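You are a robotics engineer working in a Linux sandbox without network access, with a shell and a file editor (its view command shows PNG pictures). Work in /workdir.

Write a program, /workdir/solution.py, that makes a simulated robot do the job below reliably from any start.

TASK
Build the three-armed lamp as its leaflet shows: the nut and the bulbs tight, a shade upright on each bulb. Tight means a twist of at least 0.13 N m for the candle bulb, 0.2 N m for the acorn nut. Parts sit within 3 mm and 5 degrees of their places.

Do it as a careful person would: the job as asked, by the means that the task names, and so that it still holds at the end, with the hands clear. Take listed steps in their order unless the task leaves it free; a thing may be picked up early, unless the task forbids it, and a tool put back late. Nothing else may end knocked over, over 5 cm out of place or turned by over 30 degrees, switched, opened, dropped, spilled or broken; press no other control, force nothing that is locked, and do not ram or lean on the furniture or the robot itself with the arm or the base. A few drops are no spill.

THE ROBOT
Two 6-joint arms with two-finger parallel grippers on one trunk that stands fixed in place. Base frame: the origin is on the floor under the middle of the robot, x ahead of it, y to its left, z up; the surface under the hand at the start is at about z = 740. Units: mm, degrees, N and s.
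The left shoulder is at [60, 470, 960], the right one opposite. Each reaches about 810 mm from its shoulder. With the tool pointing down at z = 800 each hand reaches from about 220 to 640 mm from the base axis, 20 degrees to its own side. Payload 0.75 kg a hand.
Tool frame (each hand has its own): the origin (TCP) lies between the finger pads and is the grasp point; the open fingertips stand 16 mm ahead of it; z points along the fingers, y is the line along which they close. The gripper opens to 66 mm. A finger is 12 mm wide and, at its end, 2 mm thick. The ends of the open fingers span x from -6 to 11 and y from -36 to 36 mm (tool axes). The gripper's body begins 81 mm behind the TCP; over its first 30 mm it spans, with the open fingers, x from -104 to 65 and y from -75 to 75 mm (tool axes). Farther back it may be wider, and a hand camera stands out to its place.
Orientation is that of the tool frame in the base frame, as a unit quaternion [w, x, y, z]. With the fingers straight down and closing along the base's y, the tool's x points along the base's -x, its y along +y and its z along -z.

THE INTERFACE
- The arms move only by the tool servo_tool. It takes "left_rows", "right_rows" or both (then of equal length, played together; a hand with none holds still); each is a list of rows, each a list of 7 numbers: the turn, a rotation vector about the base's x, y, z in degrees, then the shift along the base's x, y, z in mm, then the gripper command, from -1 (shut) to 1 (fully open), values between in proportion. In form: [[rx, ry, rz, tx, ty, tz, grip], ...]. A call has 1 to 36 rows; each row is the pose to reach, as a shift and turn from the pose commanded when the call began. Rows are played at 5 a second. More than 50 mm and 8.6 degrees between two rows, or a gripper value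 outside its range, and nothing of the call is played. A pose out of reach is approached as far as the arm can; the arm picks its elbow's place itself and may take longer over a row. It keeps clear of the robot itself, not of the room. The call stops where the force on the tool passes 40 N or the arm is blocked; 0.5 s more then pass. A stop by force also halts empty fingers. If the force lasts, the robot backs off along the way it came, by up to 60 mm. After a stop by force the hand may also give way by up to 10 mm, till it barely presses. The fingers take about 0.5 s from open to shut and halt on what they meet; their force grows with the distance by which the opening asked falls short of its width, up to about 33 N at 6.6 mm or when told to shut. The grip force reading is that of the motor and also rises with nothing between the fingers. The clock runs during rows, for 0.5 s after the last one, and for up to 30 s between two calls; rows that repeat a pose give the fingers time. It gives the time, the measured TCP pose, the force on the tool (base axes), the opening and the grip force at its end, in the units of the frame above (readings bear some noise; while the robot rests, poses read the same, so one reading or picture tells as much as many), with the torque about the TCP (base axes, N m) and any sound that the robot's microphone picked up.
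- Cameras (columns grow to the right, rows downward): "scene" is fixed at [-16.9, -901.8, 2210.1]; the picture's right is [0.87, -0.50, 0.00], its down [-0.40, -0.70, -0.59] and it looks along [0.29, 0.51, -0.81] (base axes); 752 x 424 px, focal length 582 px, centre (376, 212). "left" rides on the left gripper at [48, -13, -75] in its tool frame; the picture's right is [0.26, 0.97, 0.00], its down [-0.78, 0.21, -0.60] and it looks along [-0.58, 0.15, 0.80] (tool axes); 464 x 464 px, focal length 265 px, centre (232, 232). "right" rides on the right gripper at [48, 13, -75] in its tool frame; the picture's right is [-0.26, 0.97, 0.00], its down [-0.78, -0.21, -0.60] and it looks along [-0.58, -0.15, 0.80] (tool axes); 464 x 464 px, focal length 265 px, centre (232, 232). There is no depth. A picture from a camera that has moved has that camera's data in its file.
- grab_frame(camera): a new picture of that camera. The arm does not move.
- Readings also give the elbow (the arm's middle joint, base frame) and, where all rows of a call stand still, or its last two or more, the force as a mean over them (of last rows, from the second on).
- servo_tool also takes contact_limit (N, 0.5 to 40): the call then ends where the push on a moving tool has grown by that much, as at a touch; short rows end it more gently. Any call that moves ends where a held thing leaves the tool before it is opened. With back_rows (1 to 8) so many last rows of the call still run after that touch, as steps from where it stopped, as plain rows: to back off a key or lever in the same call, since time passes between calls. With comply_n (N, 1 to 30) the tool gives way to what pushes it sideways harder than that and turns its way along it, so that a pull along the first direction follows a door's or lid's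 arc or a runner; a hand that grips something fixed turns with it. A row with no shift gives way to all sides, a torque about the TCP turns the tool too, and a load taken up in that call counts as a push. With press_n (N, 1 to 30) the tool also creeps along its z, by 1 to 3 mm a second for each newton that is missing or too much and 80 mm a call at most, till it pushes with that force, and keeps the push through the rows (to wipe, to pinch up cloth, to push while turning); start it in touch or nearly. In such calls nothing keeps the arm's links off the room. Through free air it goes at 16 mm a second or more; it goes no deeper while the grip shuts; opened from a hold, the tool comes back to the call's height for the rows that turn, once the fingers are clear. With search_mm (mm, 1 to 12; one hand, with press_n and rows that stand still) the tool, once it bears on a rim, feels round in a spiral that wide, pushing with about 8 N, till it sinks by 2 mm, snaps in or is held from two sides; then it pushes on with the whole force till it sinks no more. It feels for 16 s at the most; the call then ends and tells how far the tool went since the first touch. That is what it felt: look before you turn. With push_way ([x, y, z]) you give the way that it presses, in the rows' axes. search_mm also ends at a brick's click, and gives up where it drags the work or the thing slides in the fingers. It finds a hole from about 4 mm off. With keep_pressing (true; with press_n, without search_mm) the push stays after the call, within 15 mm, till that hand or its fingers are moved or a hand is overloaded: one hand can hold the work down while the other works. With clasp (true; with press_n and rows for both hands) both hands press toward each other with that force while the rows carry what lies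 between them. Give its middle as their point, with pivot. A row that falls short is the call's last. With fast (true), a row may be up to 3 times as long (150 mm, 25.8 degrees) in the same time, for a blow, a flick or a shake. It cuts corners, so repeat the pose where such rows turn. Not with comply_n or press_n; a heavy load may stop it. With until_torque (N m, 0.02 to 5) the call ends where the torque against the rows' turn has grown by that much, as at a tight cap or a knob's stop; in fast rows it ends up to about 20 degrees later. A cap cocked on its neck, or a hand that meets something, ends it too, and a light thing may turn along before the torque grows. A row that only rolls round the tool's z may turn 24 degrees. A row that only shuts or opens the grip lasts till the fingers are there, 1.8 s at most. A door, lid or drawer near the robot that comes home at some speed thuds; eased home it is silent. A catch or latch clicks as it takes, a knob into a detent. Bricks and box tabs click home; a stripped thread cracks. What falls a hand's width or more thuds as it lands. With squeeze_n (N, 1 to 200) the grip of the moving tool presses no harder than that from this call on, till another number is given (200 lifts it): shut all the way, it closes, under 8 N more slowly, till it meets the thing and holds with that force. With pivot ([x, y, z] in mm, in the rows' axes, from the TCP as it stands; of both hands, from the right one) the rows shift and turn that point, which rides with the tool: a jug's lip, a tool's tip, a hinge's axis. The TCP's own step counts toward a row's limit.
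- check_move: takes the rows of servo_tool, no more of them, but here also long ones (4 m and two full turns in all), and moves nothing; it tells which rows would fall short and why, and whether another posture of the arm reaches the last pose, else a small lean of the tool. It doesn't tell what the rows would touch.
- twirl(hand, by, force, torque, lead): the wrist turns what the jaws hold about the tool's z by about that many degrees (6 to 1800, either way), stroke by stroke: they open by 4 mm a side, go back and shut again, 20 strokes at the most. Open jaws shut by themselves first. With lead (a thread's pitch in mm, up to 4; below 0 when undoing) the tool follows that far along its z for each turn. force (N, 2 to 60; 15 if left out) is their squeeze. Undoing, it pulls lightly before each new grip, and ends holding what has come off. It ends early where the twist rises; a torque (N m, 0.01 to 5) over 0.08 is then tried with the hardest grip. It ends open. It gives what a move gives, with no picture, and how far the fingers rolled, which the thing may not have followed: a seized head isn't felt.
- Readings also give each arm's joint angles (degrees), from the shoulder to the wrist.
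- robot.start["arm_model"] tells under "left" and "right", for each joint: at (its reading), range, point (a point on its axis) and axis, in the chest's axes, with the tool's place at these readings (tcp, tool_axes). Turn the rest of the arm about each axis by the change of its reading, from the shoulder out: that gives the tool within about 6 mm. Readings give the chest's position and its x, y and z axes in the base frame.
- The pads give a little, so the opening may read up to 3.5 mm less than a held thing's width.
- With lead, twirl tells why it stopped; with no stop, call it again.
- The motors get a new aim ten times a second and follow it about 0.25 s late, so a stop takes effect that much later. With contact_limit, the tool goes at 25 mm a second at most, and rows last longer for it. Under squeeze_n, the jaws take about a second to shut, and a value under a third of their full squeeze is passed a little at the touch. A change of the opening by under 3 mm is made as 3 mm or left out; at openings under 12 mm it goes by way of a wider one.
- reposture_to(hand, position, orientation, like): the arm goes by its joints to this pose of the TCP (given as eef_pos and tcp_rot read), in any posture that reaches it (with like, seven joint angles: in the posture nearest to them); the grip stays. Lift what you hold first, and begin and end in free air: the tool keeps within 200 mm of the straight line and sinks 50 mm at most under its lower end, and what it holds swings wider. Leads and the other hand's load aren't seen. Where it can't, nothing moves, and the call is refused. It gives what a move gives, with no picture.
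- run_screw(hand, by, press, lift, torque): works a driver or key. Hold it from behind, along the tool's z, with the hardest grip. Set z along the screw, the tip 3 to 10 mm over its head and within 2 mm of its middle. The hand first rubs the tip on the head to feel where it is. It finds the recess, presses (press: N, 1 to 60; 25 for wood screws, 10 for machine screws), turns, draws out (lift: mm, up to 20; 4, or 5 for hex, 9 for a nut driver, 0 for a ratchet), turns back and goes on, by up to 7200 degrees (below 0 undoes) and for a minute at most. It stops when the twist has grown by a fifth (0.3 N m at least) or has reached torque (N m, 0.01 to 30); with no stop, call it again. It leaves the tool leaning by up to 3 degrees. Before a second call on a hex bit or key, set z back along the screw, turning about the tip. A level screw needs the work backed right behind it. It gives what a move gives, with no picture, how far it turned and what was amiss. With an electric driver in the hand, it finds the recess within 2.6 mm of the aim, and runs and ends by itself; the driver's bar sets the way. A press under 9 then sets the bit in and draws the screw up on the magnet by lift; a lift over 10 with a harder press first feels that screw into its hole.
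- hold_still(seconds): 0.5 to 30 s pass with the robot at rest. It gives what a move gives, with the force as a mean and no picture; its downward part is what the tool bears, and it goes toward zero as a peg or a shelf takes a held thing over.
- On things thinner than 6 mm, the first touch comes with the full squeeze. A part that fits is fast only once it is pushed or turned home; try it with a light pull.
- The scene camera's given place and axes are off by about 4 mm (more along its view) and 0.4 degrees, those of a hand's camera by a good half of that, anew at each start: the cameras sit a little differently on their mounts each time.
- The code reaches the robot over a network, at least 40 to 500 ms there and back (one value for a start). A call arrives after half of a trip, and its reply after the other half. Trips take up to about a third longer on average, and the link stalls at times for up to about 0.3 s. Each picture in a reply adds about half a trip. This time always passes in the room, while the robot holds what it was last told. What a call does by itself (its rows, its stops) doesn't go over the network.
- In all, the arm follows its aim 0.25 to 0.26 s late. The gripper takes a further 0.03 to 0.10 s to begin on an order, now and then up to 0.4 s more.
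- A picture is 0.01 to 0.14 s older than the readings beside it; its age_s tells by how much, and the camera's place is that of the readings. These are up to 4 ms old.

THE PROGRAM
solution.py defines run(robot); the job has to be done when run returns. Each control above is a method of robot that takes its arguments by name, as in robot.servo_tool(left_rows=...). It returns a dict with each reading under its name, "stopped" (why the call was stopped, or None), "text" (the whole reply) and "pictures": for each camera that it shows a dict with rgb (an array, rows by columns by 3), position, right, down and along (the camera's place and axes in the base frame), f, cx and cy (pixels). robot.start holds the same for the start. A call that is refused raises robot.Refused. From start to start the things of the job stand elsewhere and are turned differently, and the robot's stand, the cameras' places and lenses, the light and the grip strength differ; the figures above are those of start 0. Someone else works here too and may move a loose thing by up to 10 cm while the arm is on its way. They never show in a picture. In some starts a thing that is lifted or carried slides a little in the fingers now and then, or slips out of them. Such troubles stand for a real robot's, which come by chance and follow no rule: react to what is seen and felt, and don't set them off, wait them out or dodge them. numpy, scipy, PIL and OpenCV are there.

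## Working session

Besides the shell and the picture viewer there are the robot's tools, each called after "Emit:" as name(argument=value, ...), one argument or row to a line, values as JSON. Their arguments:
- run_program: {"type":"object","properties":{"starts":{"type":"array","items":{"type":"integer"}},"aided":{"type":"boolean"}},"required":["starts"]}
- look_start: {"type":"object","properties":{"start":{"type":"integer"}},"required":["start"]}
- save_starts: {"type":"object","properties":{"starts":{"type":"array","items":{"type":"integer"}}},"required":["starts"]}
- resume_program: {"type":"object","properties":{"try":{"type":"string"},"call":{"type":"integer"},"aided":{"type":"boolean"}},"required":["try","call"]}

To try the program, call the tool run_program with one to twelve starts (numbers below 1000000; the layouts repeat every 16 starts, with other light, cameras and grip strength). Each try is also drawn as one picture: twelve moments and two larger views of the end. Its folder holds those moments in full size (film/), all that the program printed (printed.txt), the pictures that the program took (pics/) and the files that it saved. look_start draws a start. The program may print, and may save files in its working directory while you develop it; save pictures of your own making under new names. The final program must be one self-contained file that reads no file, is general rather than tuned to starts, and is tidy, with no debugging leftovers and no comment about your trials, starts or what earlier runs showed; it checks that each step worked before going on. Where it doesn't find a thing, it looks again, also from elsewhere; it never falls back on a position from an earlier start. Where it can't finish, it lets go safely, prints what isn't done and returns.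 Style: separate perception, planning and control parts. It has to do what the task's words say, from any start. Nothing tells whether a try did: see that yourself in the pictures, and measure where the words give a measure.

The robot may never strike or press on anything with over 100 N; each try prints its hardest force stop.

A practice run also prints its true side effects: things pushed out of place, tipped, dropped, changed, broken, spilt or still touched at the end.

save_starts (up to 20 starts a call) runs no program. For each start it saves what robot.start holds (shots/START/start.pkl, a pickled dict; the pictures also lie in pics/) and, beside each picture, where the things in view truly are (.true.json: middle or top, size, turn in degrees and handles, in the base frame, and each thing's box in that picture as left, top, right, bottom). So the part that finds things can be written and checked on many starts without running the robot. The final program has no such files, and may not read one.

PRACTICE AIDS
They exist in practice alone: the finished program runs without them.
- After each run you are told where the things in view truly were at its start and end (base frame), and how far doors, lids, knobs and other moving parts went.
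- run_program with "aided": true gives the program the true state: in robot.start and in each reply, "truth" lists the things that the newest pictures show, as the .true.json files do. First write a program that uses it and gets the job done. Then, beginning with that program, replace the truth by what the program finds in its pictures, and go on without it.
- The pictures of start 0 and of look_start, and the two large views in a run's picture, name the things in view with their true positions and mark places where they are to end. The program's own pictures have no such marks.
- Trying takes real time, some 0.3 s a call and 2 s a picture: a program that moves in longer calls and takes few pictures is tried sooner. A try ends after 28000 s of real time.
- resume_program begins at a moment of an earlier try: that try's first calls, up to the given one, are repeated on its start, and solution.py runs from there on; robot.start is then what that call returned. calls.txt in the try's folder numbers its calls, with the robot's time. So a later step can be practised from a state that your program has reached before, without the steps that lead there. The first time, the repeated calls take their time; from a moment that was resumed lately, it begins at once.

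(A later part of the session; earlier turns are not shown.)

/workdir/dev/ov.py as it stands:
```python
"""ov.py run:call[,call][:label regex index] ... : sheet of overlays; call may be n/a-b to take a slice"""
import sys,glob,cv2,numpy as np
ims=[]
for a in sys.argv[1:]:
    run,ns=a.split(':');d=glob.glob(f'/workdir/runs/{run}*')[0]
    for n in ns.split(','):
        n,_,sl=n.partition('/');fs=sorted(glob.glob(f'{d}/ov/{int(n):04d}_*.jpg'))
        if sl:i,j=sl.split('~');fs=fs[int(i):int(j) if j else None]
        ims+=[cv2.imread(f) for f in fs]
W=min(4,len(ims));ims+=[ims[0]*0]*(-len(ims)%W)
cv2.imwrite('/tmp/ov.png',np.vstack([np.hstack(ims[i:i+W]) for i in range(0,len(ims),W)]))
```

```bash
cd /workdir && cat dev/cl.py; python dev/cl.py 026_start141 270 288 right | cut -c1-200;  python dev/lg.py 026_start141 1035 1100 | cut -c1-200; python dev/cl.py 026_start141 1060 1080 left | cut -c1-200
```

```text
"""cl.py run from to hand : calls with readings"""
import pickle,sys,glob,numpy as np
np.set_printoptions(precision=1,suppress=True,linewidth=220)
d=glob.glob(f'/workdir/runs/{sys.argv[1]}*')[0];a,b=map(int,sys.argv[2:4]);h=sys.argv[4]
for n,k,kw,o in pickle.load(open(d+'/calls.pkl','rb')):
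    if a<=n<=b and (h+'_rows' in kw or kw.get('hand')==h):
        r=kw.get(h+'_rows');f=lambda v,p=1:' '.join(f'{x:.{p}f}' for x in v)
        print(n,k[:5],(f'{len(r)}r[{f(r[-1])}]' if r is not None else ''),*[f'{x[:5]}={y}' for x,y in kw.items() if x in('press_n','until_torque','squeeze_n','search_mm')],'STOP' if o['stopped'] else '','p',f(o[h+'_eef_pos']),'F',f(o[h+'_contact_force'],0),'Tz',f'{o[h+"_torque"][2]:.2f}','j6',o[h+'_joint angles'][6],'w',o[h+'_grip_width'],*[v for x,v in o.items() if 'sound' in x and v])
270 servo 13r[0.0 0.0 0.0 0.0 0.0 0.0 -1.0] press=10 searc=3  p 371.8 -52.4 846.3 F 2 -3 11 Tz -0.12 j6 -58.4 w 13.3
273 servo 7r[1.0 -0.4 0.5 1.7 2.6 39.6 -1.0]  p 371.6 -51.8 856.9 F 7 5 0 Tz -0.02 j6 -60.1 w 13.3
274 servo 6r[0.0 0.0 0.0 0.0 0.0 0.0 -1.0] squee=200  p 371.5 -51.8 857.5 F 7 5 -0 Tz -0.04 j6 -60.1 w 13.3
275 servo 24r[-1.3 0.3 -0.7 -88.8 -114.9 77.8 -1.0]  p 274.6 -155.3 948.8 F 4 5 -3 Tz 0.12 j6 -52.9 w 13.3
276 repos   p 273.4 -155.1 948.5 F 1 3 -2 Tz 0.01 j6 -52.9 w 13.3
277 servo 30r[-45.2 7.5 98.8 324.0 -42.4 -129.5 -1.0]  p 589.8 -197.5 818.4 F -3 -1 1 Tz -0.09 j6 -146.2 w 13.3
278 servo 7r[0.0 -0.3 -0.4 0.4 -0.5 -39.3 -1.0]  p 590.5 -199.9 778.5 F -3 -2 2 Tz -0.03 j6 -137.5 w 13.3
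279 servo 1r[0.2 0.0 0.2 -2.3 4.5 -2.6 -1.0]  p 590.9 -199.2 778.0 F -0 -2 2 Tz -0.03 j6 -136.8 w 13.3
280 servo 1r[-0.4 0.1 0.1 -0.7 0.1 -2.2 -1.0]  p 591.2 -198.7 777.8 F -4 -4 3 Tz 0.00 j6 -136.8 w 13.3
281 servo 1r[-0.8 0.6 0.2 -4.2 -2.8 -5.9 -1.0]  p 591.2 -198.7 777.8 F 0 0 5 Tz -0.01 j6 -136.8 w 13.3
282 servo 1r[-0.0 0.3 0.1 -1.2 -0.1 -2.2 -1.0]  p 591.0 -198.6 777.2 F 0 0 3 Tz -0.08 j6 -136.4 w 13.3
283 servo 3r[0.0 0.0 0.0 0.0 0.0 0.0 -1.0] press=2  p 590.8 -198.7 776.7 F 0 -2 4 Tz -0.07 j6 -136.4 w 13.3
284 servo 2r[0.0 0.0 0.0 0.0 0.0 0.0 -0.1]  p 587.8 -198.7 772.2 F -1 -0 1 Tz -0.05 j6 -136.6 w 28.3
285 servo 7r[1.1 -1.1 -0.3 -39.5 3.7 49.5 -0.1]  p 546.8 -195.7 808.8 F 4 3 -3 Tz 0.10 j6 -134.3 w 28.3
286 servo 2r[0.0 0.0 0.0 0.0 0.0 0.0 1.0]  p 546.6 -195.8 809.1 F 4 3 -2 Tz 0.10 j6 -134.3 w 65.9
1035 refit bulb [-2.0 .42 1.5 1.8 1.1 1.1] [.78] [115] q .77
1035 ---- mark clock 2391 cpu 173 mem 546
1035 fetch bulb [520 421 758] left scores [3.0] width 35.3 lean 45.0 tilt 60 [4.0 4.0]
1038 refit bulb [-.61 .36 1.3 1.9 .05 .43] [.81] [102] q .81
1042 around .55 [.10 .05 .05 -.66 .40 -.33]
1043 shut [-.14 .10 .05 .17 -.77 -.32] width 35.3 33.4
1051 load bulb [-.50 -1.9 .87 -6.3 1.3 4.5] [.44 .70] [124 89]
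1051 refit column [-.29 -.03 .59 -.13 -.41 1.6] [.27 .85] [57 557] q .77
1051 refit arm [.08 .37 .04 -.29 .02 -.02] [.25 .86] [77 226] q .65
1051 lined [1.8 3.7 18.9]
1055 load bulb [-7.2 .55 -4.7 .21 -.10 -.41] [.46 .59] [127 95]
1055 refit column [-.30 -.04 -.00 -.27 -.03 1.8] [.30 .85] [109 514] q .70
1055 refit arm [-.42 -.04 -.06 -.01 -.22 .30] [.34 .87] [140 210] q .58
1055 lined [1.1 2.0 .76]
1060 load bulb [-.19 .65 .30 -1.3 .43 -.17] [.40 .64] [124 102]
1060 refit column [-.20 .00 -.03 -.10 .07 1.6] [.32 .83] [118 514] q .68
1060 refit arm [-.37 -.02 -.01 -.12 -.04 .19] [.35 .83] [151 211] q .57
1060 lined [.64 .88 .96]
1065 pressed [.69 1.4 3.6]
1066 call {'press_n': 6, 'push_way': [0, 0, -1], 'search_mm': 3} | None [] | left joints allow a turn about the tool's z of: [60, -280] / the left tool went since the first touch: [-.90, -1.3, -2.1]
1066 searched [1.6 3.4 1.6]
1068 load bulb [-.04 6.2 -.21 -.80 .02 -4.1] [.48 .57] [125 100]
1068 refit column [-.36 .08 -.17 .33 .16 1.4] [.37 .82] [112 480] q .67
1068 refit arm [-.10 -.12 -.27 .17 -.21 .31] [.35 .83] [147 181] q .54
1068 lowered [4.9 1.2 4.5]
1072 call {} | stopped in row 12 (left hand): the held thing left the tool
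1072 MISHAP the left arm was stopped on its way: stopped in row 12 (left hand): the held thing left the tool
1072 at follow < go < line_up < mount < fit_one < add_part < next_move < work
1085 look at [234 -85 1009] 4
1093 look at [234 -85 760] 4
1093 recheck shade [493 -326 776] [.23 1.4 1.6] q .64
1093 recheck shade [626 -519 777] [-.53 6.2 1.5] q .57
1093 recheck arm rack [567 233 767] [-.85 -1.1 1.1] q .73
1093 recheck bulb rack [384 246 751] [-.61 -1.5 1.1] q .85
1093 recheck sleeve board [365 -337 753] [.38 1.8 .27] q .92
1093 recheck column [327 -52.0 807] [.16 -5.3 -1.2] q .25
1093 recheck bulb [234 -85 1009] [2.6 1.1 -3.0] q .04
1093 stock [('bulb', [222, -97, 929], .79)]
1093 ---- mark clock 2557 cpu 190 mem 546
1098 refit column [.23 .07 .64 -.45 2.4 .81] [.80 .72] [193 616] q .72
1098 refit arm [.05 .29 -.69 -.25 -1.1 -.46] [.92 .75] [188 290] q .79
1098 refit bulb [.48 -.90 -.01 .86 .49 -.36] [.94 .68] [82 73] q .81
1098 tighten bulb right [1.3 .31 .74]
1061 servo 1r[-0.3 0.6 0.5 3.8 2.0 -1.8 -1.0]  p 221.4 -54.1 939.4 F -2 1 2 Tz 0.11 j6 -106.3 w 33.4
1062 servo 1r[-1.3 -0.7 0.3 1.4 0.3 11.3 -1.0]  p 221.6 -53.6 939.3 F 4 -7 -1 Tz -0.03 j6 -107.0 w 33.4
1063 servo 1r[0.3 -0.2 0.3 0.9 0.6 1.1 -1.0]  p 222.2 -53.6 939.7 F 4 -6 -2 Tz -0.07 j6 -106.9 w 33.4
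1064 servo 5r[1.1 0.6 -0.4 0.3 0.4 -20.9 -1.0]  p 222.5 -53.1 933.8 F -1 0 2 Tz 0.04 j6 -107.7 w 33.4
1065 servo 7r[0.0 0.0 0.0 0.0 0.0 0.0 -1.0] press=6  p 221.7 -53.9 933.2 F -1 0 7 Tz -0.10 j6 -108.5 w 33.4
1066 servo 7r[0.0 0.0 0.0 0.0 0.0 0.0 -1.0] press=6 searc=3  p 221.1 -55.2 930.9 F -6 -4 9 Tz -0.18 j6 -108.2 w 33.4
1069 servo 5r[-0.8 -0.6 -0.0 0.7 -0.9 25.7 -1.0]  p 222.4 -53.6 933.0 F -7 -3 -2 Tz -0.03 j6 -106.6 w 33.4
1071 repos   p 222.3 -52.6 932.5 F -2 0 -5 Tz 0.01 j6 -106.4 w 33.4
1072 servo 36r[55.3 -30.9 64.3 -1.6 2.6 16.3 -1.0] STOP p 242.3 -83.9 1014.3 F 2 -1 1 Tz -0.04 j6 -102.5 w 0.0
1073 servo 6r[0.0 0.0 0.0 0.0 0.0 0.0 -1.0] squee=14  p 242.3 -84.0 1014.2 F 1 -2 1 Tz -0.02 j6 -102.5 w 0.0
1074 servo 2r[0.0 0.0 0.0 0.0 0.0 0.0 -0.5]  p 242.4 -83.8 1014.0 F 2 -4 1 Tz 0.02 j6 -102.4 w 15.0
1075 servo 14r[0.5 0.5 0.2 39.4 27.9 47.1 -0.5]  p 280.0 -58.0 1063.8 F -0 0 -0 Tz 0.09 j6 -93.4 w 15.0
1076 repos   p 280.3 -58.2 1064.3 F -1 -0 1 Tz -0.02 j6 -94.0 w 15.0
1077 servo 18r[31.8 -24.5 55.9 22.7 438.3 -56.5 -0.5]  p 304.2 382.7 1013.5 F 3 -0 2 Tz -0.05 j6 -89.6 w 15.0
```

```bash
cd /workdir && python dev/lg.py 026_start147 405 460 'refit col' | cut -c1-200; python dev/lg.py 026_start141 739 780 'refit col|refit arm' | cut -c1-200; python dev/lg.py 026_start143 615 665 'refit col|refit arm' | cut -c1-200; python dev/ov.py 026_start141:456/0~2,460/0~2,467/0~2,470/0~2
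```

```text
 407 load cover [.25 -.46 .00 -.14 -.02 .17] [.79 .66] [134 62]
 407 lined [.60 .50 -1.5]
 409 pressed [.94 .36 .87]
 411 load cover [.19 -.64 .01 .01 -.04 -.12] [.90 .68] [125 57]
 411 lowered [.66 .78 .78]
 416 refit cover [-.98 -.25 -.00 .33 .51 1.3] [.71 .82] [67 113] q .78
 416 inspect [1.0 .61 1.3]
 416 ---- mark clock 882 cpu 81 mem 544
 416 fetch nut [524 194 753] left scores [2.1] width 24.5 lean 27.4 tilt 60 [4.0 3.9]
 418 refit nut [.05 .08 .45 .49 .22 -.06] [.90] [52] q .90
 424 around 1.2 [.35 -.01 -.54 -.96 -1.3 -.75]
 425 shut [.38 .32 -.17 -1.3 .15 -2.7] width 24.5 25.5
 435 load nut [.79 9.7 -1.9 1.4 -.63 -.20] [.49 .57] [76 43]
 435 lined [10.3 4.1 12.9]
 438 load nut [-.05 .09 .14 .05 1.6 .01] [.65 .37] [80 57]
 438 lined [.38 3.1 2.5]
 442 load nut [-.30 .07 -.85 -.06 -1.3 .12] [.59 .41] [78 52]
 442 lined [.72 2.1 1.1]
 446 load nut [.36 -8.2 -.11 -1.6 -.83 .30] [.71 .68] [41 52]
 446 lined [8.2 .97 2.2]
 450 load nut [-1.3 .20 3.0 .02 1.7 .19] [.71 .42] [42 54]
 450 lined [3.3 1.4 .97]
 454 load nut [1.00 8.1 -2.6 1.6 .53 -.39] [.68 .41] [79 48]
 454 lined [8.4 .91 -.47]
 455 MISHAP the nut could not be lined up
 455 at line_up < mount < fit_one < add_part < next_move < work
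 739 refit sleeve [-2.0 2.4 -.04 -1.4 -.94 1.9] [.65 .78] [71 113] q .72
 739 inspect [3.1 1.7 1.9]
 739 ---- mark clock 1741 cpu 132 mem 546
 739 fetch bulb [492 365 758] left scores [-inf 2.6 1.9] width 35.3 lean 28.4 tilt 75 [4.0 3.9]
 741 refit bulb [.32 .75 .87 .62 -.73 .78] [.81] [102] q .81
 746 around .64 [.04 -.25 -.12 -.28 -.04 -.77]
 747 shut [-.34 -.23 -.27 -.46 .05 -.28] width 35.3 33.6
 754 load bulb [-.39 -5.2 1.4 1.7 .46 3.3] [.45 .50] [132 115]
 754 lined [6.1 1.5 14.1]
 759 load bulb [.19 3.0 -.66 -3.9 1.5 -.27] [.18 .92] [125 102]
 759 lined [3.4 3.3 6.6]
 763 load bulb [-.16 -6.0 .64 5.8 -1.9 1.6] [.47 .53] [132 94]
 763 lined [6.8 2.2 -5.7]
 766 load bulb [.36 3.3 -1.0 -2.0 -.04 -.60] [.46 .63] [133 105]
 766 lined [3.3 .62 3.8]
 771 load bulb [-.17 2.6 .52 -3.5 2.1 -1.2] [.23 .90] [125 96]
 771 lined [2.0 2.3 2.4]
 776 load bulb [-.12 -5.8 .58 5.5 -2.1 2.0] [.47 .57] [125 96]
 776 lined [5.8 2.7 -7.5]
 778 MISHAP the bulb could not be lined up
 778 at line_up < mount < fit_one < add_part < next_move < work
 615 load bulb [-.16 -3.0 .30 2.4 -.36 -2.6] [.46 .00] [122 2]
 615 lined [103 44.3 94]
 616 call {} | None [] | left hand out of reach, approached as far as the arm can: row 1 (row 1: the arm would meet the other arm; short by 6.0 mm and 1.00 degrees) / left joints allow a turn about th
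 617 call {} | None [] | left hand out of reach, approached as far as the arm can: row 1 (row 1: the arm would meet the other arm; short by 5.0 mm and 3.0 degrees) / left joints allow a turn about the
 618 call {} | None [] | left hand out of reach, approached as far as the arm can: row 1 (row 1: the arm would meet the other arm; short by 5.0 mm and 3.0 degrees) / left joints allow a turn about the
 619 call {} | None [] | left hand out of reach, approached as far as the arm can: row 1 (row 1: the arm would meet the other arm; short by 5.0 mm and 3.0 degrees) / left joints allow a turn about the
 620 call {} | None [] | left hand out of reach, approached as far as the arm can: row 1 (row 1: the arm would meet the other arm; short by 5.0 mm and 3.0 degrees) / left joints allow a turn about the
 621 call {} | None [] | left hand out of reach, approached as far as the arm can: row 1 (row 1: the arm would meet the other arm; short by 5.0 mm and 3.0 degrees) / left joints allow a turn about the
 622 call {} | None [] | left hand out of reach, approached as far as the arm can: row 1 (row 1: the arm would meet the other arm; short by 5.0 mm and 3.0 degrees) / left joints allow a turn about the
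 623 call {} | None [] | left hand out of reach, approached as far as the arm can: row 1 (row 1: the arm would meet the other arm; short by 5.0 mm and 3.0 degrees) / left joints allow a turn about the
 625 load bulb [.36 4.3 -.33 -3.7 .77 4.5] [.43 .06] [121 10]
 625 lined [102 45.7 90]
 626 call {} | None [] | left hand out of reach, approached as far as the arm can: row 1 (row 1: the arm would meet the other arm; short by 5.0 mm and 1.00 degrees) / left joints allow a turn about th
 627 call {} | None [] | left hand out of reach, approached as far as the arm can: row 1 (row 1: the arm would meet the other arm; short by 5.0 mm and 3.0 degrees) / left joints allow a turn about the
 628 call {} | None [] | left hand out of reach, approached as far as the arm can: row 1 (row 1: the arm would meet the other arm; short by 5.0 mm and 3.0 degrees) / left joints allow a turn about the
 629 call {} | None [] | left hand out of reach, approached as far as the arm can: row 1 (row 1: the arm would meet the other arm; short by 4.0 mm and 3.0 degrees) / left joints allow a turn about the
 630 call {} | None [] | left hand out of reach, approached as far as the arm can: row 1 (row 1: the arm would meet the other arm; short by 5.0 mm and 3.0 degrees) / left joints allow a turn about the
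 631 call {} | None [] | left hand out of reach, approached as far as the arm can: row 1 (row 1: the arm would meet the other arm; short by 6.0 mm and 3.0 degrees) / left joints allow a turn about the
 632 call {} | None [] | left hand out of reach, approached as far as the arm can: row 1 (row 1: the arm would meet the other arm; short by 5.0 mm and 3.0 degrees) / left joints allow a turn about the
 633 call {} | None [] | left hand out of reach, approached as far as the arm can: row 1 (row 1: the arm would meet the other arm; short by 5.0 mm and 3.0 degrees) / left joints allow a turn about the
 635 load bulb [2.6 8.9 -2.8 -7.1 5.2 9.1] [.39 .03] [128 15]
 635 lined [100 48.9 88]
 636 call {} | None [] | left hand out of reach, approached as far as the arm can: row 1 (row 1: the arm would meet the other arm; short by 7.0 mm and 2.0 degrees) / left joints allow a turn about the
 637 call {} | None [] | left hand out of reach, approached as far as the arm can: row 1 (row 1: the arm would meet the other arm; short by 5.0 mm and 3.0 degrees) / left joints allow a turn about the
 638 call {} | None [] | left hand out of reach, approached as far as the arm can: row 1 (row 1: the arm would meet the other arm; short by 5.0 mm and 3.0 degrees) / left joints allow a turn about the
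 639 call {} | None [] | left hand out of reach, approached as far as the arm can: row 1 (row 1: the arm would meet the other arm; short by 5.0 mm and 3.0 degrees) / left joints allow a turn about the
 640 call {} | None [] | left hand out of reach, approached as far as the arm can: row 1 (row 1: the arm would meet the other arm; short by 4.0 mm and 3.0 degrees) / left joints allow a turn about the
 641 call {} | None [] | left hand out of reach, approached as far as the arm can: row 1 (row 1: the arm would meet the other arm; short by 5.0 mm and 3.0 degrees) / left joints allow a turn about the
 642 call {} | None [] | left hand out of reach, approached as far as the arm can: row 1 (row 1: the arm would meet the other arm; short by 5.0 mm and 3.0 degrees) / left joints allow a turn about the
 643 call {} | None [] | left hand out of reach, approached as far as the arm can: row 1 (row 1: the arm would meet the other arm; short by 5.0 mm and 3.0 degrees) / left joints allow a turn about the
 645 load bulb [1.4 10.9 -.53 -5.9 1.2 8.7] [.43 .02] [128 31]
 645 lined [96 53.2 83]
 646 call {} | None [] | left hand out of reach, approached as far as the arm can: row 1 (row 1: the arm would meet the other arm; short by 8.0 mm and 2.0 degrees) / left joints allow a turn about the
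 647 call {} | None [] | left hand out of reach, approached as far as the arm can: row 1 (row 1: the arm would meet the other arm; short by 4.0 mm and 3.0 degrees) / left joints allow a turn about the
 648 call {} | None [] | left hand out of reach, approached as far as the arm can: row 1 (row 1: the arm would meet the other arm; short by 4.0 mm and 3.0 degrees) / left joints allow a turn about the
 649 call {} | None [] | left hand out of reach, approached as far as the arm can: row 1 (row 1: the arm would meet the other arm; short by 4.0 mm and 3.0 degrees) / left joints allow a turn about the
 650 call {} | None [] | left hand out of reach, approached as far as the arm can: row 1 (row 1: the arm would meet the other arm; short by 4.0 mm and 3.0 degrees) / left joints allow a turn about the
 651 call {} | None [] | left hand out of reach, approached as far as the arm can: row 1 (row 1: the arm would meet the other arm; short by 4.0 mm and 3.0 degrees) / left joints allow a turn about the
 652 call {} | None [] | left hand out of reach, approached as far as the arm can: row 1 (row 1: the arm would meet the other arm; short by 4.0 mm and 3.0 degrees) / left joints allow a turn about the
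 653 call {} | None [] | left hand out of reach, approached as far as the arm can: row 1 (row 1: the arm would meet the other arm; short by 4.0 mm and 3.0 degrees) / left joints allow a turn about the
 655 load bulb [-8.8 2.2 -2.9 -.27 -.28 .32] [.44 .01] [134 35]
 655 lined [95 53.5 82]
 656 call {} | None [] | left hand out of reach, approached as far as the arm can: row 1 (row 1: the arm would meet the other arm; short by 6.0 mm and 1.00 degrees) / left joints allow a turn about th
 657 call {} | None [] | left hand out of reach, approached as far as the arm can: row 1 (row 1: the arm would meet the other arm; short by 3.0 mm and 3.0 degrees) / left joints allow a turn about the
 658 call {} | None [] | left hand out of reach, approached as far as the arm can: row 1 (row 1: the arm would meet the other arm; short by 4.0 mm and 3.0 degrees) / left joints allow a turn about the
 659 call {} | None [] | left hand out of reach, approached as far as the arm can: row 1 (row 1: the arm would meet the other arm; short by 4.0 mm and 3.0 degrees) / left joints allow a turn about the
 660 call {} | None [] | left hand out of reach, approached as far as the arm can: row 1 (row 1: the arm would meet the other arm; short by 4.0 mm and 3.0 degrees) / left joints allow a turn about the
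 661 call {} | None [] | left hand out of reach, approached as far as the arm can: row 1 (row 1: the arm would meet the other arm; short by 3.0 mm and 3.0 degrees) / left joints allow a turn about the
 662 call {} | None [] | left hand out of reach, approached as far as the arm can: row 1 (row 1: the arm would meet the other arm; short by 4.0 mm and 3.0 degrees) / left joints allow a turn about the
 663 call {} | None [] | left hand out of reach, approached as far as the arm can: row 1 (row 1: the arm would meet the other arm; short by 4.0 mm and 3.0 degrees) / left joints allow a turn about the
 663 MISHAP the bulb could not be lined up
 663 at line_up < mount < fit_one < add_part < next_move < work
```

View /tmp/ov.png

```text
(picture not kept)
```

```bash
cd /workdir && cat src/e_fitting.py src/h_clearance.py
```

```text
# ======================================================================================
# Perception: fitting a shape's edges to pictures
# ======================================================================================

def hidden(points, eye, things):
    """Which points the things hide from the eye."""
    ways, lengths = unit(eye - points), norm(eye - points)
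    blocked = np.zeros(len(points), bool)
    for thing in things:
        along = dot(thing.middle - points, ways)
        half = np.sqrt(np.maximum(thing.shape.radius ** 2 - norm(thing.middle - points) ** 2 + along ** 2, 0))
        first, last = np.maximum(along - half, 2), np.minimum(along + half, lengths - 10)
        near = (first < last) & ~blocked
        if near.any():
            steps = np.linspace(first[near], last[near], int((last - first)[near].max() / thing.shape.wall) + 2).T
            blocked[near] = thing.distance(points[near, None] + ways[near, None] * steps[..., None], 1).min(1) < -0.35
    return blocked


class Sighting:
    """The edges that a thing and its riders should show in one picture, and where the picture has them."""

    def __init__(self, thing, picture, others=(), carrier=np.eye(4)):
        self.picture, self.carrier = picture, carrier
        placed = thing.at(carrier @ thing.T)
        eye = apply(inverse(placed.T), pos(picture.T)[None])[0]
        self.scale = picture.focal / norm(eye - thing.shape.middle)
        edges = [member.edges(eye, max(1.5, 4.5 / self.scale)) for member in thing.at(pose()).family]
        columns = [np.concatenate(column) for column in zip(*edges)]
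        points = apply(placed.T, columns[0])
        keep = picture.sees(points, 6)[1] & (points[:, 2] > TABLE_Z - 3)
        keep[keep] = ~hidden(points[keep], pos(picture.T), [*placed.family, *others])
        self.points, self.tangents, self.outward, self.outline, self.materials = (c[keep] for c in columns)
        self.reach = self.targets = self.normals = self.strength = None

    def search(self, T, reach):
        """Look across each edge for the step in colour that suits it best: `reach` pixels far, more if close by."""
        picture, T = self.picture, self.carrier @ T
        reach = self.reach = 2 + (reach - 2) * np.clip(self.scale, 1, 3)
        uv, along, out = (picture.project(apply(T, self.points + d))[0] for d in (0, self.tangents * 0.2, self.outward * 0.2))
        along = unit(along - uv)
        normals = along[:, ::-1] * [1, -1]
        normals *= np.where(dot(normals, out - uv) < 0, -1, 1)[:, None]
        offsets = np.arange(-2 * np.ceil(reach) - 6, 2 * np.ceil(reach) + 7) / 2
        lines = uv[:, None] + normals[:, None] * offsets[:, None]
        colour = sum(sample(picture.colour, lines + along[:, None] * s) for s in (-1.2, 0, 1.2)) / 3
        slope = norm(np.gradient(colour, axis=1)) * 2
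        contrast = norm(np.gradient(np.log(colour + 12), axis=1)) * 2
        own = np.zeros(lines.shape[:2], np.float32)
        for material in np.unique(self.materials):
            rows = self.materials == material
            own[rows] = sample(picture.classes[material], lines[rows]) / 255
        inner, outer = np.roll(own, 4, 1), np.roll(own, -4, 1)
        score = contrast / (contrast + 0.12) * (0.25 + 0.75 * inner)
        score *= np.where(self.outline[:, None], 1 - 0.45 * outer, 0.8)
        score *= (slope >= np.roll(slope, 1, 1)) & (slope > np.roll(slope, -1, 1)) & (np.abs(offsets) <= reach)
        best = np.clip((score * np.exp(-(offsets / reach) ** 2)).argmax(1), 1, len(offsets) - 2)
        rows = np.arange(len(uv))
        before, peak, after = (slope[rows, best + k] for k in (-1, 0, 1))
        found = offsets[best] + np.clip((after - before) / np.maximum(2 * peak - before - after, 1e-6), -1, 1) / 4
        self.normals, self.targets = normals, dot(uv, normals) + found
        self.strength = ramp(score[rows, best], 0.08, 0.4)

    def residuals(self, T):
        """Pixel gaps, and how they change as the edge points move."""
        picture = self.picture
        points = apply(self.carrier @ T, self.points)
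        uv, depth = picture.project(points)
        slant = dot(self.normals, uv - picture.centre)[:, None]
        gradient = np.hstack([self.normals * picture.focal, -slant]) / np.maximum(depth, 1)[:, None] @ rot(picture.T).T
        return dot(uv, self.normals) - self.targets, gradient, points


class Fit:
    """A fitted pose, with the number of edge points expected in each picture and the share that was found."""

    def __init__(self, T, shares, counts):
        self.T, self.shares, self.counts = T, np.array(shares), np.array(counts)
        self.share = float(self.shares @ self.counts / max(self.counts.sum(), 1))


def fit_pose(thing, pictures, others=(), slack=(6.0, 6.0), reaches=(10, 6, 3.5, 2, 2), carriers=None):
    """Fit a thing to pictures. `slack` is the doubt in its turn and place: two or six numbers.

    With `carriers`, the thing's pose counts from a frame that stood at these poses for the pictures.
    """
    prior = np.diag(np.repeat(slack, 6 // len(slack)) ** -2.0)
    prior[:3, :3] += 100 * thing.shape.round * np.outer(axis_z(thing.T), axis_z(thing.T))
    carriers = [np.eye(4)] * len(pictures) if carriers is None else carriers
    start, T = thing.T @ pose(thing.shape.middle), thing.T
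    sightings = []
    for stage, reach in enumerate(reaches):
        if stage % 2 == 0 and (stage < len(reaches) - 1 or not stage):
            sightings = [Sighting(thing.at(T), p, others, c) for p, c in zip(pictures, carriers)]
        usable = [s for s in sightings if len(s.points) > 5]
        for sighting in usable:
            sighting.search(T, reach)
        for narrowing in (2.5, 4, 4):
            centred = T @ pose(thing.shape.middle)
            H, g = prior, prior @ difference(centred, start)
            for s in usable:
                gaps, gradient, points = s.residuals(T)
                levers = apply(inverse(s.carrier), points) - pos(centred)
                J = np.einsum("ni,nij->nj", gradient @ rot(s.carrier), motion_jacobian(levers))
                weights = s.strength / ((s.reach / narrowing) ** 2 + gaps ** 2) / 4
                H, g = H + J.T @ (J * weights[:, None]), g + J.T @ (gaps * weights)
            T = nudged(centred, -np.linalg.solve(H, g)) @ pose(-thing.shape.middle)
    shares = [float(np.mean(s.strength * ramp(np.abs(s.residuals(T)[0]), 1.6, 0.8))) if len(s.points) > 5 else 0.0
              for s in sightings]
    return Fit(T, shares, [len(s.points) for s in sightings])


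def best_fit(thing, starts, pictures, others, slack, carriers=None):
    """Fit a thing from each of several poses, and finish the fit that suits the pictures best."""
    rough = [fit_pose(thing.at(T), pictures[:4], others, slack, (9, 6, 3), carriers) for T in starts]
    T = max(rough, key=lambda fit: fit.share).T
    return fit_pose(thing.at(T), pictures, others, slack, (4, 3, 2, 2), carriers)


def fit_sockets(column, pictures, others):
    """Find how a column is turned, once its place is known."""
    turned = [Thing(COLUMN, T) for T in column.T @ pose(R=about(Z, np.arange(-60, 60, 10)))]
    best = max((fit_pose(thing, pictures[:3], others, (0.1, 0.1, 8, 0.3, 0.3, 0.2), (3,)) for thing in turned), key=lambda fit: fit.share)
    return fit_pose(Thing(COLUMN, best.T), pictures, others, (0.2, 0.2, 8, 2, 2, 0.6), (3, 2, 2))


def fit_spokes(shade, pictures):
    """The shade's pose, turned so that one of its three bright spokes lies along its x."""
    poses = shade.T @ pose(R=about(Z, np.arange(0, 360, 4)))
    points = apply(poses, spread(*SPOKE, 2.5)).reshape(-1, 3)
    total, count = np.zeros(len(points)), np.zeros(len(points))
    for picture in pictures:
        seen = picture.sees(points)[1] & ~hidden(points, pos(picture.T), [shade])
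        if seen.any():
            light = np.log(sample(picture.colour, picture.project(points)[0][None])[0, :, 0] + 25)
            total, count = total + seen * (light - np.median(light[seen])), count + seen
    scores = total.reshape(3, 30, -1).sum((0, 2)) / (count.reshape(3, 30, -1).sum((0, 2)) + 5)
    return poses[ndimage.gaussian_filter1d(scores, 1, mode="wrap").argmax()]


# ======================================================================================
# Planning: clearance and paths
# ======================================================================================

class Probe:
    """Points of a moving body, in small clusters so that far things are ruled out quickly."""

    def __init__(self, points, spacing, padding=0.0):
        seeds = points[thinned(points, spacing)]
        owner = norm(points[:, None] - seeds).argmin(1)
        self.clusters = np.array([np.resize(points[owner == k], (np.bincount(owner).max(), 3)) for k in range(len(seeds))])
        self.centres = self.clusters.mean(1)
        self.radii = norm(self.clusters - self.centres[:, None]).max(1)
        self.points, self.padding = points, padding

    def clearance(self, poses, things, within):
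        """For each pose, the gap to the table and the things, cut off at `within`."""
        reach = within + self.padding
        gaps = np.minimum((poses[:, 2, :3] @ self.points.T).min(1) + poses[:, 2, 3] - TABLE_Z, reach)
        centres = apply(poses, self.centres)
        for thing in things:
            rows, columns = np.nonzero(thing.distance(centres, reach + self.radii.max() + 1) - self.radii < gaps[:, None])
            if len(rows):
                np.minimum.at(gaps, rows, thing.distance(apply(poses[rows], self.clusters[columns]), reach).min(1))
        return gaps - self.padding


def finger_probe(shape):
    skin = shape.pieces[0].surface(1.5)[0]
    tip = skin[skin[:, 2] > -4]
    return Probe(np.vstack([tip[thinned(tip, 2.5)], shape.points]), 16)


FINGER_PROBES = [finger_probe(shape) for shape in FINGERS]
PALM_PROBE = Probe(PALM.points, 36, 4)
LINK_PROBE = Probe(np.outer(np.arange(0, 301, 20), Z), 50, 46)


@functools.cache
def load_probe(shape):
    return Probe(shape.points, 20)


def hand_clearance(tools, openings, things, within):
    """The gap that fingers and palm keep at these tool poses."""
    half = np.broadcast_to(openings, len(tools))[:, None] * Y / 2
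    gaps = [probe.clearance(tools @ pose(half * side), things, within) for probe, side in zip(FINGER_PROBES, (1, -1))]
    return np.minimum.reduce([*gaps, PALM_PROBE.clearance(tools, things, within)])


def forearm_pose(elbow, wrist):
    return pose(elbow, frame(wrist - elbow, np.cross(wrist - elbow, [0.01, 0.02, 1])))


def hand_body(tool, opening):
    return [*fingers(tool, opening), Thing(PALM, tool)]


def arm_body(kinematics, joints, opening):
    """An arm as things that the other one has to avoid."""
    elbow, wrist, tool = kinematics.links(joints)
    return [*hand_body(tool, opening), Thing(LINK, forearm_pose(elbow, wrist))]


class Space:
    """The room that one arm has among some things, with its opening and its load (posed in the tool)."""

    MARGIN = 22.0

    def __init__(self, kinematics, things, opening, load=None, table=None):
        self.kinematics, self.opening, self.load, self.table = kinematics, opening, load, table
        self.things = [*things, Thing(BOUNDS, pose())]

    def clearance(self, joints, within=MARGIN, opening=None):
        """The smallest gap for each set of joint angles; -99 out of reach."""
        result = np.full(len(joints), -99.0)
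        valid = self.kinematics.room(joints) > -1.5
        if valid.any():
            elbow, wrist, tools = self.kinematics.links(joints[valid])
            openings = np.broadcast_to(self.opening if opening is None else opening, len(joints))[valid]
            gaps = [hand_clearance(tools, openings, self.things, within),
                    LINK_PROBE.clearance(forearm_pose(elbow, wrist), self.things, within)]
            if self.load:
                gaps.append(load_probe(self.load.shape).clearance(tools @ self.load.T, self.things, within))
            result[valid] = np.minimum.reduce(gaps)
        return result

    def line_clearance(self, starts, shifts, steps, within=8.0, opening=None):
        """The smallest gap while tool poses go straight by these shifts; -99 where they cannot."""
        gaps, before = np.full(len(starts), float(within)), None
        for share in np.linspace(0, 1, steps):
            joints = self.kinematics.solve(shifted(starts, shifts * share))
            if before is not None:
                joints[~(np.abs(joints - before).max(1) < 40)] = np.nan
            joints[gaps < -3] = np.nan
            gaps, before = np.minimum(gaps, self.clearance(joints, within, opening)), joints
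        return gaps

    def retreat(self, joints):
        """The tool pose to which a hand that is close to something best goes straight; None where it need not or cannot."""
        kinematics, tool = self.kinematics, self.kinematics.tool(joints)
        homeward = unit((kinematics.shoulder - pos(tool)) * [1, 1, 0])
        goals = np.array([kinematics.backed(tool, back) for back in (40, 70)]
                         + [shifted(tool, (Z + homeward * lean) * rise) for rise in (25, 45, 90) for lean in (0, 0.4, 1.5)])
        lines = kinematics.solve(nudged(tool, np.linspace(0, 1, 13)[:, None, None] * difference(goals, tool)))
        gaps = np.maximum(self.clearance(lines.reshape(-1, 6), 12), -12).reshape(13, -1)
        scores = gaps[1:].min(0) + gaps[1:4].mean(0) + gaps[-1] - norm(pos(goals) - pos(tool)) / 100
        usable = (np.abs(np.diff(lines, axis=0)).max((0, 2)) < 20) & (gaps[-1] > gaps[0]) & (gaps[0] < 8)
        return goals[np.where(usable, scores, -np.inf).argmax()] if usable.any() else None

    def _risk(self, joints):
        """How far a load goes beyond its bounds: over the table's edge, or leaning."""
        if not self.load:
            return np.zeros(len(joints))
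        poses = self.kinematics.tool(joints) @ self.load.T
        outside = self.table.distance(apply(poses, self.load.shape.middle[None])[:, 0]) + 25
        return np.maximum(np.maximum(outside, angle_between(axis_z(poses), Z) - MOST_LEAN.get(self.load.shape, 180)), 0)

    def _stations(self, start, goal, count, risk):
        """Free joint angles round and above the straight way."""
        random = np.random.default_rng(count)
        between = start + (goal - start) * np.clip(random.uniform(-0.3, 1.3, (count * 8, 1)), 0, 1)
        scales = random.uniform(0.1, 1, (len(between), 1))
        tools = self.kinematics.tool(between)
        turns = random.normal(size=(len(tools), 3)) * 30
        if self.load and self.load.shape in MOST_LEAN:
            tools[:, :3, :3] = np.array([turn_onto(axis, Z) for axis in axis_z(tools @ self.load.T)]) @ rot(tools)
            turns *= Z
        shifts = random.normal(size=(len(tools), 3)) * [110, 110, 70] + Z * 110
        ends = self.kinematics.tool(np.array([start, goal]))
        tools = [shifted(ends, Z * 45), shifted(ends, Z * 100), ends @ pose(-Z * 60), nudged(tools, np.hstack([turns, shifts]) * scales)]
        joints = self.kinematics.solve(np.concatenate(tools))
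        joints = joints[self.kinematics.room(joints) > 2]
        return joints[(self.clearance(joints) > self.MARGIN - 0.1) & (self._risk(joints) < risk)][:count]

    def path(self, start, goal):
        """Joint waypoints from start to goal, or None. Tight ends may be left and entered gradually."""
        ends = np.array([start, goal])
        end_gaps, end_tools, risk = self.clearance(ends), self.kinematics.tool(ends), self._risk(ends).max() + 4

        def is_free(a, b):
            joints = np.linspace(a, b, int(travel(a, b) / 14) + 3)[1:-1]
            steps = difference(self.kinematics.tool(joints)[:, None], end_tools)
            needed = (end_gaps - 3 + 0.15 * (norm(steps[..., 3:]) + norm(steps[..., :3]))).min(1)
            needed = np.minimum(needed, self.MARGIN - 2)
            return self._risk(joints).max() < risk and all((self.clearance(joints[k::3]) > needed[k::3]).all() for k in (1, 0, 2))

        if is_free(start, goal):
            return [goal]
        for count in (40, 150):
            nodes = np.vstack([ends, self._stations(start, goal, count, risk)])
            costs, checked = travel(nodes[:, None], nodes) + 60, set()
            costs[0, 1] = costs[1, 0] = np.inf
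            while len(checked) < 4 * count:
                lengths, before = dijkstra(costs, indices=1, return_predecessors=True)
                if np.isinf(lengths[0]):
                    break
                route = [0]
                while route[-1] != 1:
                    route.append(before[route[-1]])
                for i, j in zip(route, route[1:]):
                    if (i, j) not in checked:
                        checked |= {(i, j)}
                        if not is_free(nodes[i], nodes[j]):
                            costs[i, j] = costs[j, i] = np.inf
                            costs[:, [i, j]] += 25  # so that the search turns to other stations
                            break
                else:
                    return list(nodes[route[1:]])
        return None


MOST_LEAN = {COLUMN: 6, SHADE: 20}


def travel(a, b):
    """Roughly how far the hand's corners go between two sets of joint angles."""
    return norm((a - b) * [9, 9, 7, 3.5, 3.5, 2])
```

```bash
cd /workdir && python dev/lg.py 026_start143 590 616 'refit col|refit arm' | cut -c1-300; python dev/cl.py 026_start143 604 618 left | cut -c1-200;python dev/cl.py 026_start143 604 618 right | cut -c1-200; echo; python dev/lg.py 026_start143 1075 1160 'refit col|refit arm|recheck' | cut -c1-200; echo;  python dev/lg.py 026_start139 950 1000 'refit col|refit arm|recheck' | cut -c1-200; echo; python dev/lg.py 026_start147 780 850 'refit col|refit arm|recheck' | cut -c1-200;  python dev/lg.py 026_start147 100 125 | cut -c1-200
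```

```text
 592 refit sleeve [-.32 -.11 .00 .29 .44 .58] [.84 .93] [81 129] q .88
 592 inspect [.34 .53 .58]
 592 ---- mark clock 1138 cpu 95 mem 547
 592 fetch bulb [313 426 759] left scores [2.0 -4.2 4.8] width 35.3 lean 29.4 tilt 45.0 [3.9 3.8]
 594 refit bulb [.10 -.67 .82 -1.0 -1.1 -.74] [.46] [102] q .45
 597 around .91 [-.24 -.08 .13 1.2 .35 .63]
 598 shut [-.45 .13 -.30 .21 .18 .20] width 35.3 33.0
 604 load bulb [105 -90 -113 -65 .69 -57.8] [.48 .72] [121 65]
 604 lined [175 4.0 106]
 606 call {} | None [] | left hand out of reach, approached as far as the arm can: row 16 (row 16: the arm would meet the other arm; short by 1.00 mm and 3.0 degrees) / left joints allow a turn about the tool's
 607 call {} | None [] | left hand out of reach, approached as far as the arm can: row 1 (row 1: the arm would meet the other arm; short by 5.0 mm and 3.0 degrees) / left joints allow a turn about the tool's z 
 608 call {} | None [] | left hand out of reach, approached as far as the arm can: row 1 (row 1: the arm would meet the other arm; short by 5.0 mm and 3.0 degrees) / left joints allow a turn about the tool's z 
 609 call {} | None [] | left hand out of reach, approached as far as the arm can: row 1 (row 1: the arm would meet the other arm; short by 5.0 mm and 3.0 degrees) / left joints allow a turn about the tool's z 
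 610 call {} | None [] | left hand out of reach, approached as far as the arm can: row 1 (row 1: the arm would meet the other arm; short by 5.0 mm and 3.0 degrees) / left joints allow a turn about the tool's z 
 611 call {} | None [] | left hand out of reach, approached as far as the arm can: row 1 (row 1: the arm would meet the other arm; short by 5.0 mm and 3.0 degrees) / left joints allow a turn about the tool's z 
 612 call {} | None [] | left hand out of reach, approached as far as the arm can: row 1 (row 1: the arm would meet the other arm; short by 5.0 mm and 3.0 degrees) / left joints allow a turn about the tool's z 
 613 call {} | None [] | left hand out of reach, approached as far as the arm can: row 1 (row 1: the arm would meet the other arm; short by 5.0 mm and 3.0 degrees) / left joints allow a turn about the tool's z 
 615 load bulb [-.16 -3.0 .30 2.4 -.36 -2.6] [.46 .00] [122 2]
 615 lined [103 44.3 94]
 616 call {} | None [] | left hand out of reach, approached as far as the arm can: row 1 (row 1: the arm would meet the other arm; short by 6.0 mm and 1.00 degrees) / left joints allow a turn about the tool's z
605 servo 36r[48.6 -25.6 -1.0 1.5 4.6 -11.0 -1.0]  p 472.2 90.6 953.5 F -3 4 1 Tz -0.01 j6 0.1 w 33.0
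606 servo 36r[55.8 -28.0 -1.8 0.2 5.0 -11.7 -1.0]  p 473.3 84.7 980.5 F -2 4 18 Tz -0.11 j6 1.9 w 33.0
607 servo 36r[77.7 -29.2 -0.4 26.1 33.8 -32.4 -1.0]  p 473.2 84.5 980.1 F -2 3 17 Tz -0.09 j6 1.9 w 33.0
608 servo 36r[77.7 -29.2 -0.4 26.2 34.0 -32.1 -1.0]  p 472.7 84.2 979.5 F -2 3 18 Tz -0.11 j6 1.9 w 33.0
609 servo 36r[77.6 -29.3 -0.5 26.5 34.1 -31.6 -1.0]  p 472.6 84.0 979.2 F -2 3 17 Tz -0.17 j6 1.9 w 33.0
610 servo 36r[77.6 -29.3 -0.5 26.6 34.3 -31.4 -1.0]  p 472.8 83.9 978.8 F -1 2 17 Tz -0.11 j6 1.9 w 33.0
611 servo 36r[77.5 -29.3 -0.5 26.4 34.4 -31.1 -1.0]  p 472.8 83.8 978.5 F -2 3 17 Tz -0.16 j6 1.9 w 33.0
612 servo 36r[77.5 -29.3 -0.5 26.5 34.5 -30.8 -1.0]  p 472.7 83.7 978.3 F -2 2 17 Tz -0.14 j6 1.9 w 33.0
613 servo 36r[77.5 -29.3 -0.5 26.5 34.6 -30.7 -1.0]  p 472.6 83.5 978.1 F 0 0 17 Tz -0.07 j6 1.9 w 33.0
616 servo 36r[56.2 -25.6 1.4 3.8 11.6 -34.3 -1.0]  p 472.5 83.4 977.6 F -2 1 18 Tz -0.05 j6 1.9 w 33.0
617 servo 36r[76.6 -30.3 1.4 31.5 34.9 -27.7 -1.0]  p 472.4 83.4 977.4 F -1 1 16 Tz -0.06 j6 1.9 w 33.0
618 servo 36r[76.5 -30.3 1.4 31.5 34.9 -27.6 -1.0]  p 472.3 83.4 977.2 F 0 1 17 Tz -0.05 j6 1.9 w 33.0

1075 refit shade [1.9 -1.8 .01 1.9 1.9 .52] [.73 .62] [238 368] q .64
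1075 inspect [2.6 2.7 .52]
1075 ---- mark clock 2007 cpu 161 mem 547
1075 fetch shade [598 -63 779] right scores [.38] width 6.5 lean 46.5 tilt 46.5 [1.3 -.30]
1078 refit shade [.35 -.87 .00 .23 -.10 .19] [.71] [356] q .67
1083 around .46 [-.11 -.04 -.25 .59 -.24 .37]
1084 shut [-.10 -.15 -.16 1.2 -.52 .77] width 6.5 5.0
1091 load shade [2.9 2.5 3.8 8.2 -6.8 4.9] [.79 .66] [114 278]
1091 lined [5.6 13.6 16.2]
1094 load shade [1.1 1.1 1.4 1.1 -2.2 1.0] [.76 .68] [107 319]
1094 lined [2.2 1.9 .37]
1095 MISHAP no way was found for the right arm
1095 at go < line_up < mount < fit_one < add_part < next_move < work
1105 refit shade [-.20 .37 -.00 1.1 -.86 .75] [.64] [437] q .60
1114 look at [559 -200 777] 4
1123 look at [312 171 891] 4
1123 stock []
1123 ---- mark clock 2130 cpu 176 mem 547
1123 fetch shade [560 -201 778] right scores [-3.2] width 6.5 lean 46.6 tilt 46.5 [1.3 -.28]
1125 refit shade [.40 -.39 -.00 .55 .61 -.05] [.70] [351] q .66
1129 around .63 [-.12 -.03 -.11 -.11 -.79 .75]
1130 shut [-.26 -.19 -.16 .98 -.30 .73] width 6.5 6.0
1136 load shade [5.7 3.9 -2.8 5.0 -3.8 2.4] [.61 .60] [99 218]
1136 lined [3.0 7.8 20.8]
1136 MISHAP the right arm cannot reach that far
1136 at go < line_up < mount < fit_one < add_part < next_move < work
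1145 refit shade [.61 .34 .00 -2.2 -.10 -.28] [.64] [414] q .58
1154 look at [500 -160 778] 4

 953 refit shade [-1.5 -.78 -.01 -.31 -2.1 -.56] [.69 .42] [258 385] q .52
 953 inspect [1.7 2.1 -.56]
 953 ---- mark clock 1870 cpu 147 mem 547
 953 fetch shade [641 -200 778] right scores [-.15] width 6.5 lean 46.5 tilt 46.5 [1.3 -.30]
 955 refit shade [-.73 .64 .00 -.41 -.73 -.29] [.66] [350] q .62
 962 around 1.2 [.32 -.32 .18 1.2 1.2 1.3]
 963 shut [.29 -.00 -.16 .49 -.55 -.05] width 6.5 7.2
 968 load shade [2.9 3.4 4.0 6.2 -8.5 2.4] [.59 .71] [59 203]
 968 lined [5.7 10.7 16.4]
 969 MISHAP no way was found for the right arm
 969 at go < line_up < mount < fit_one < add_part < next_move < work
 978 refit shade [-.24 -.33 -.00 -.91 -1.00 1.2] [.59] [386] q .55
 987 look at [640 -299 777] 4
 995 look at [468 81 890] 4
 995 stock []
 995 ---- mark clock 1970 cpu 160 mem 547
 995 fetch shade [639 -300 778] right scores [.37] width 6.5 lean 46.5 tilt 46.5 [1.3 -.31]
 997 refit shade [-1.1 -.17 -.01 .32 -1.1 -.42] [.67] [341] q .63

 784 pressed [1.9 2.2 -.07]
 786 load sleeve [.16 1.6 -.33 .21 .11 -.47] [.65 .95] [68 78]
 786 lowered [.92 .16 .45]
 791 refit sleeve [.58 .23 -.00 .04 .45 .72] [.96 .85] [87 112] q .89
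 791 inspect [.62 .45 .72]
 791 ---- mark clock 1610 cpu 122 mem 544
 791 fetch bulb [483 470 758] left scores [4.5 1.8 1.3] width 35.3 lean 24.4 tilt 45.0 [3.6 4.0]
 794 refit bulb [1.1 -.65 -.19 -.09 .78 1.0] [.50] [107] q .49
 799 around .31 [.08 -.24 -.15 -.24 .16 .37]
 800 shut [-.16 -.26 -.12 -.21 1.3 -.21] width 35.3 33.5
 808 load bulb [55.2 -149 -68 -69 .81 -57.6] [.45 .70] [118 53]
 808 lined [170 5.8 104]
 808 MISHAP the left arm cannot reach that far
 808 at go < line_up < mount < fit_one < add_part < next_move < work
 818 refit bulb [-3.3 .49 2.5 6.3 -1.4 2.4] [.74] [116] q .72
 827 look at [522 560 758] 4
 835 look at [391 -93 885] 4
 835 stock []
 835 ---- mark clock 1721 cpu 132 mem 544
 835 fetch bulb [526 560 757] left scores [1.8 1.2 4.0] width 35.3 lean 29.4 tilt 60 [3.5 4.0]
 837 refit bulb [-.74 .13 .11 .36 .33 1.1] [.80] [99] q .79
 843 around .57 [-.07 .07 -.15 -.09 -.79 .23]
 844 shut [.01 -.20 -.31 1.9 -.89 2.6] width 35.3 31.8
 101 refit arm [-1.8 1.00 .17 -1.9 -.18 -1.7] [.59] [211] q .55
 101 ---- mark clock 264 cpu 46 mem 544
 101 haul left 7.8 [586 56.6 740] [462 36.5 740] site [360 20.0 740] [.00 .00 22.5 -226 -36.6 .00]
 105 refit column [.50 .73 .20 .03 .85 .03] [.09] [473] q .05
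 105 MISHAP the column is not where it was
 105 at grip < haul < stand_column < next_move < work
 113 look at [586 56.7 806] 4
 113 recheck column [586 56.7 806] [1.6 -.93 .14] q .05
 113 recheck shade [655 -163 778] [.72 -1.4 .00] q .64
 113 recheck shade [475 -378 778] [.33 -1.00 -.65] q .54
 113 recheck bulb rack [382 337 751] [-.70 -1.1 -.11] q .80
 113 recheck cover [499 -110 748] [.14 .06 -.08] q .81
 113 recheck bulb [297 173 758] [.61 -.12 .63] q .78
 113 stock []
 113 ---- mark clock 292 cpu 50 mem 544
 113 haul left 18.1 [637 19.9 740] [608 19.9 740] site [360 20.0 740] [-.19 -.16 24.4 -277 .15 -.23]
 115 refit column [.06 -.03 .32 -.28 .12 .18] [.82] [437] q .76
 119 around .67 [-.10 .14 .20 -.08 .94 -.25]
 120 shut [-.04 -.18 -.03 .55 -.18 .93] width 18.1 17.8
```

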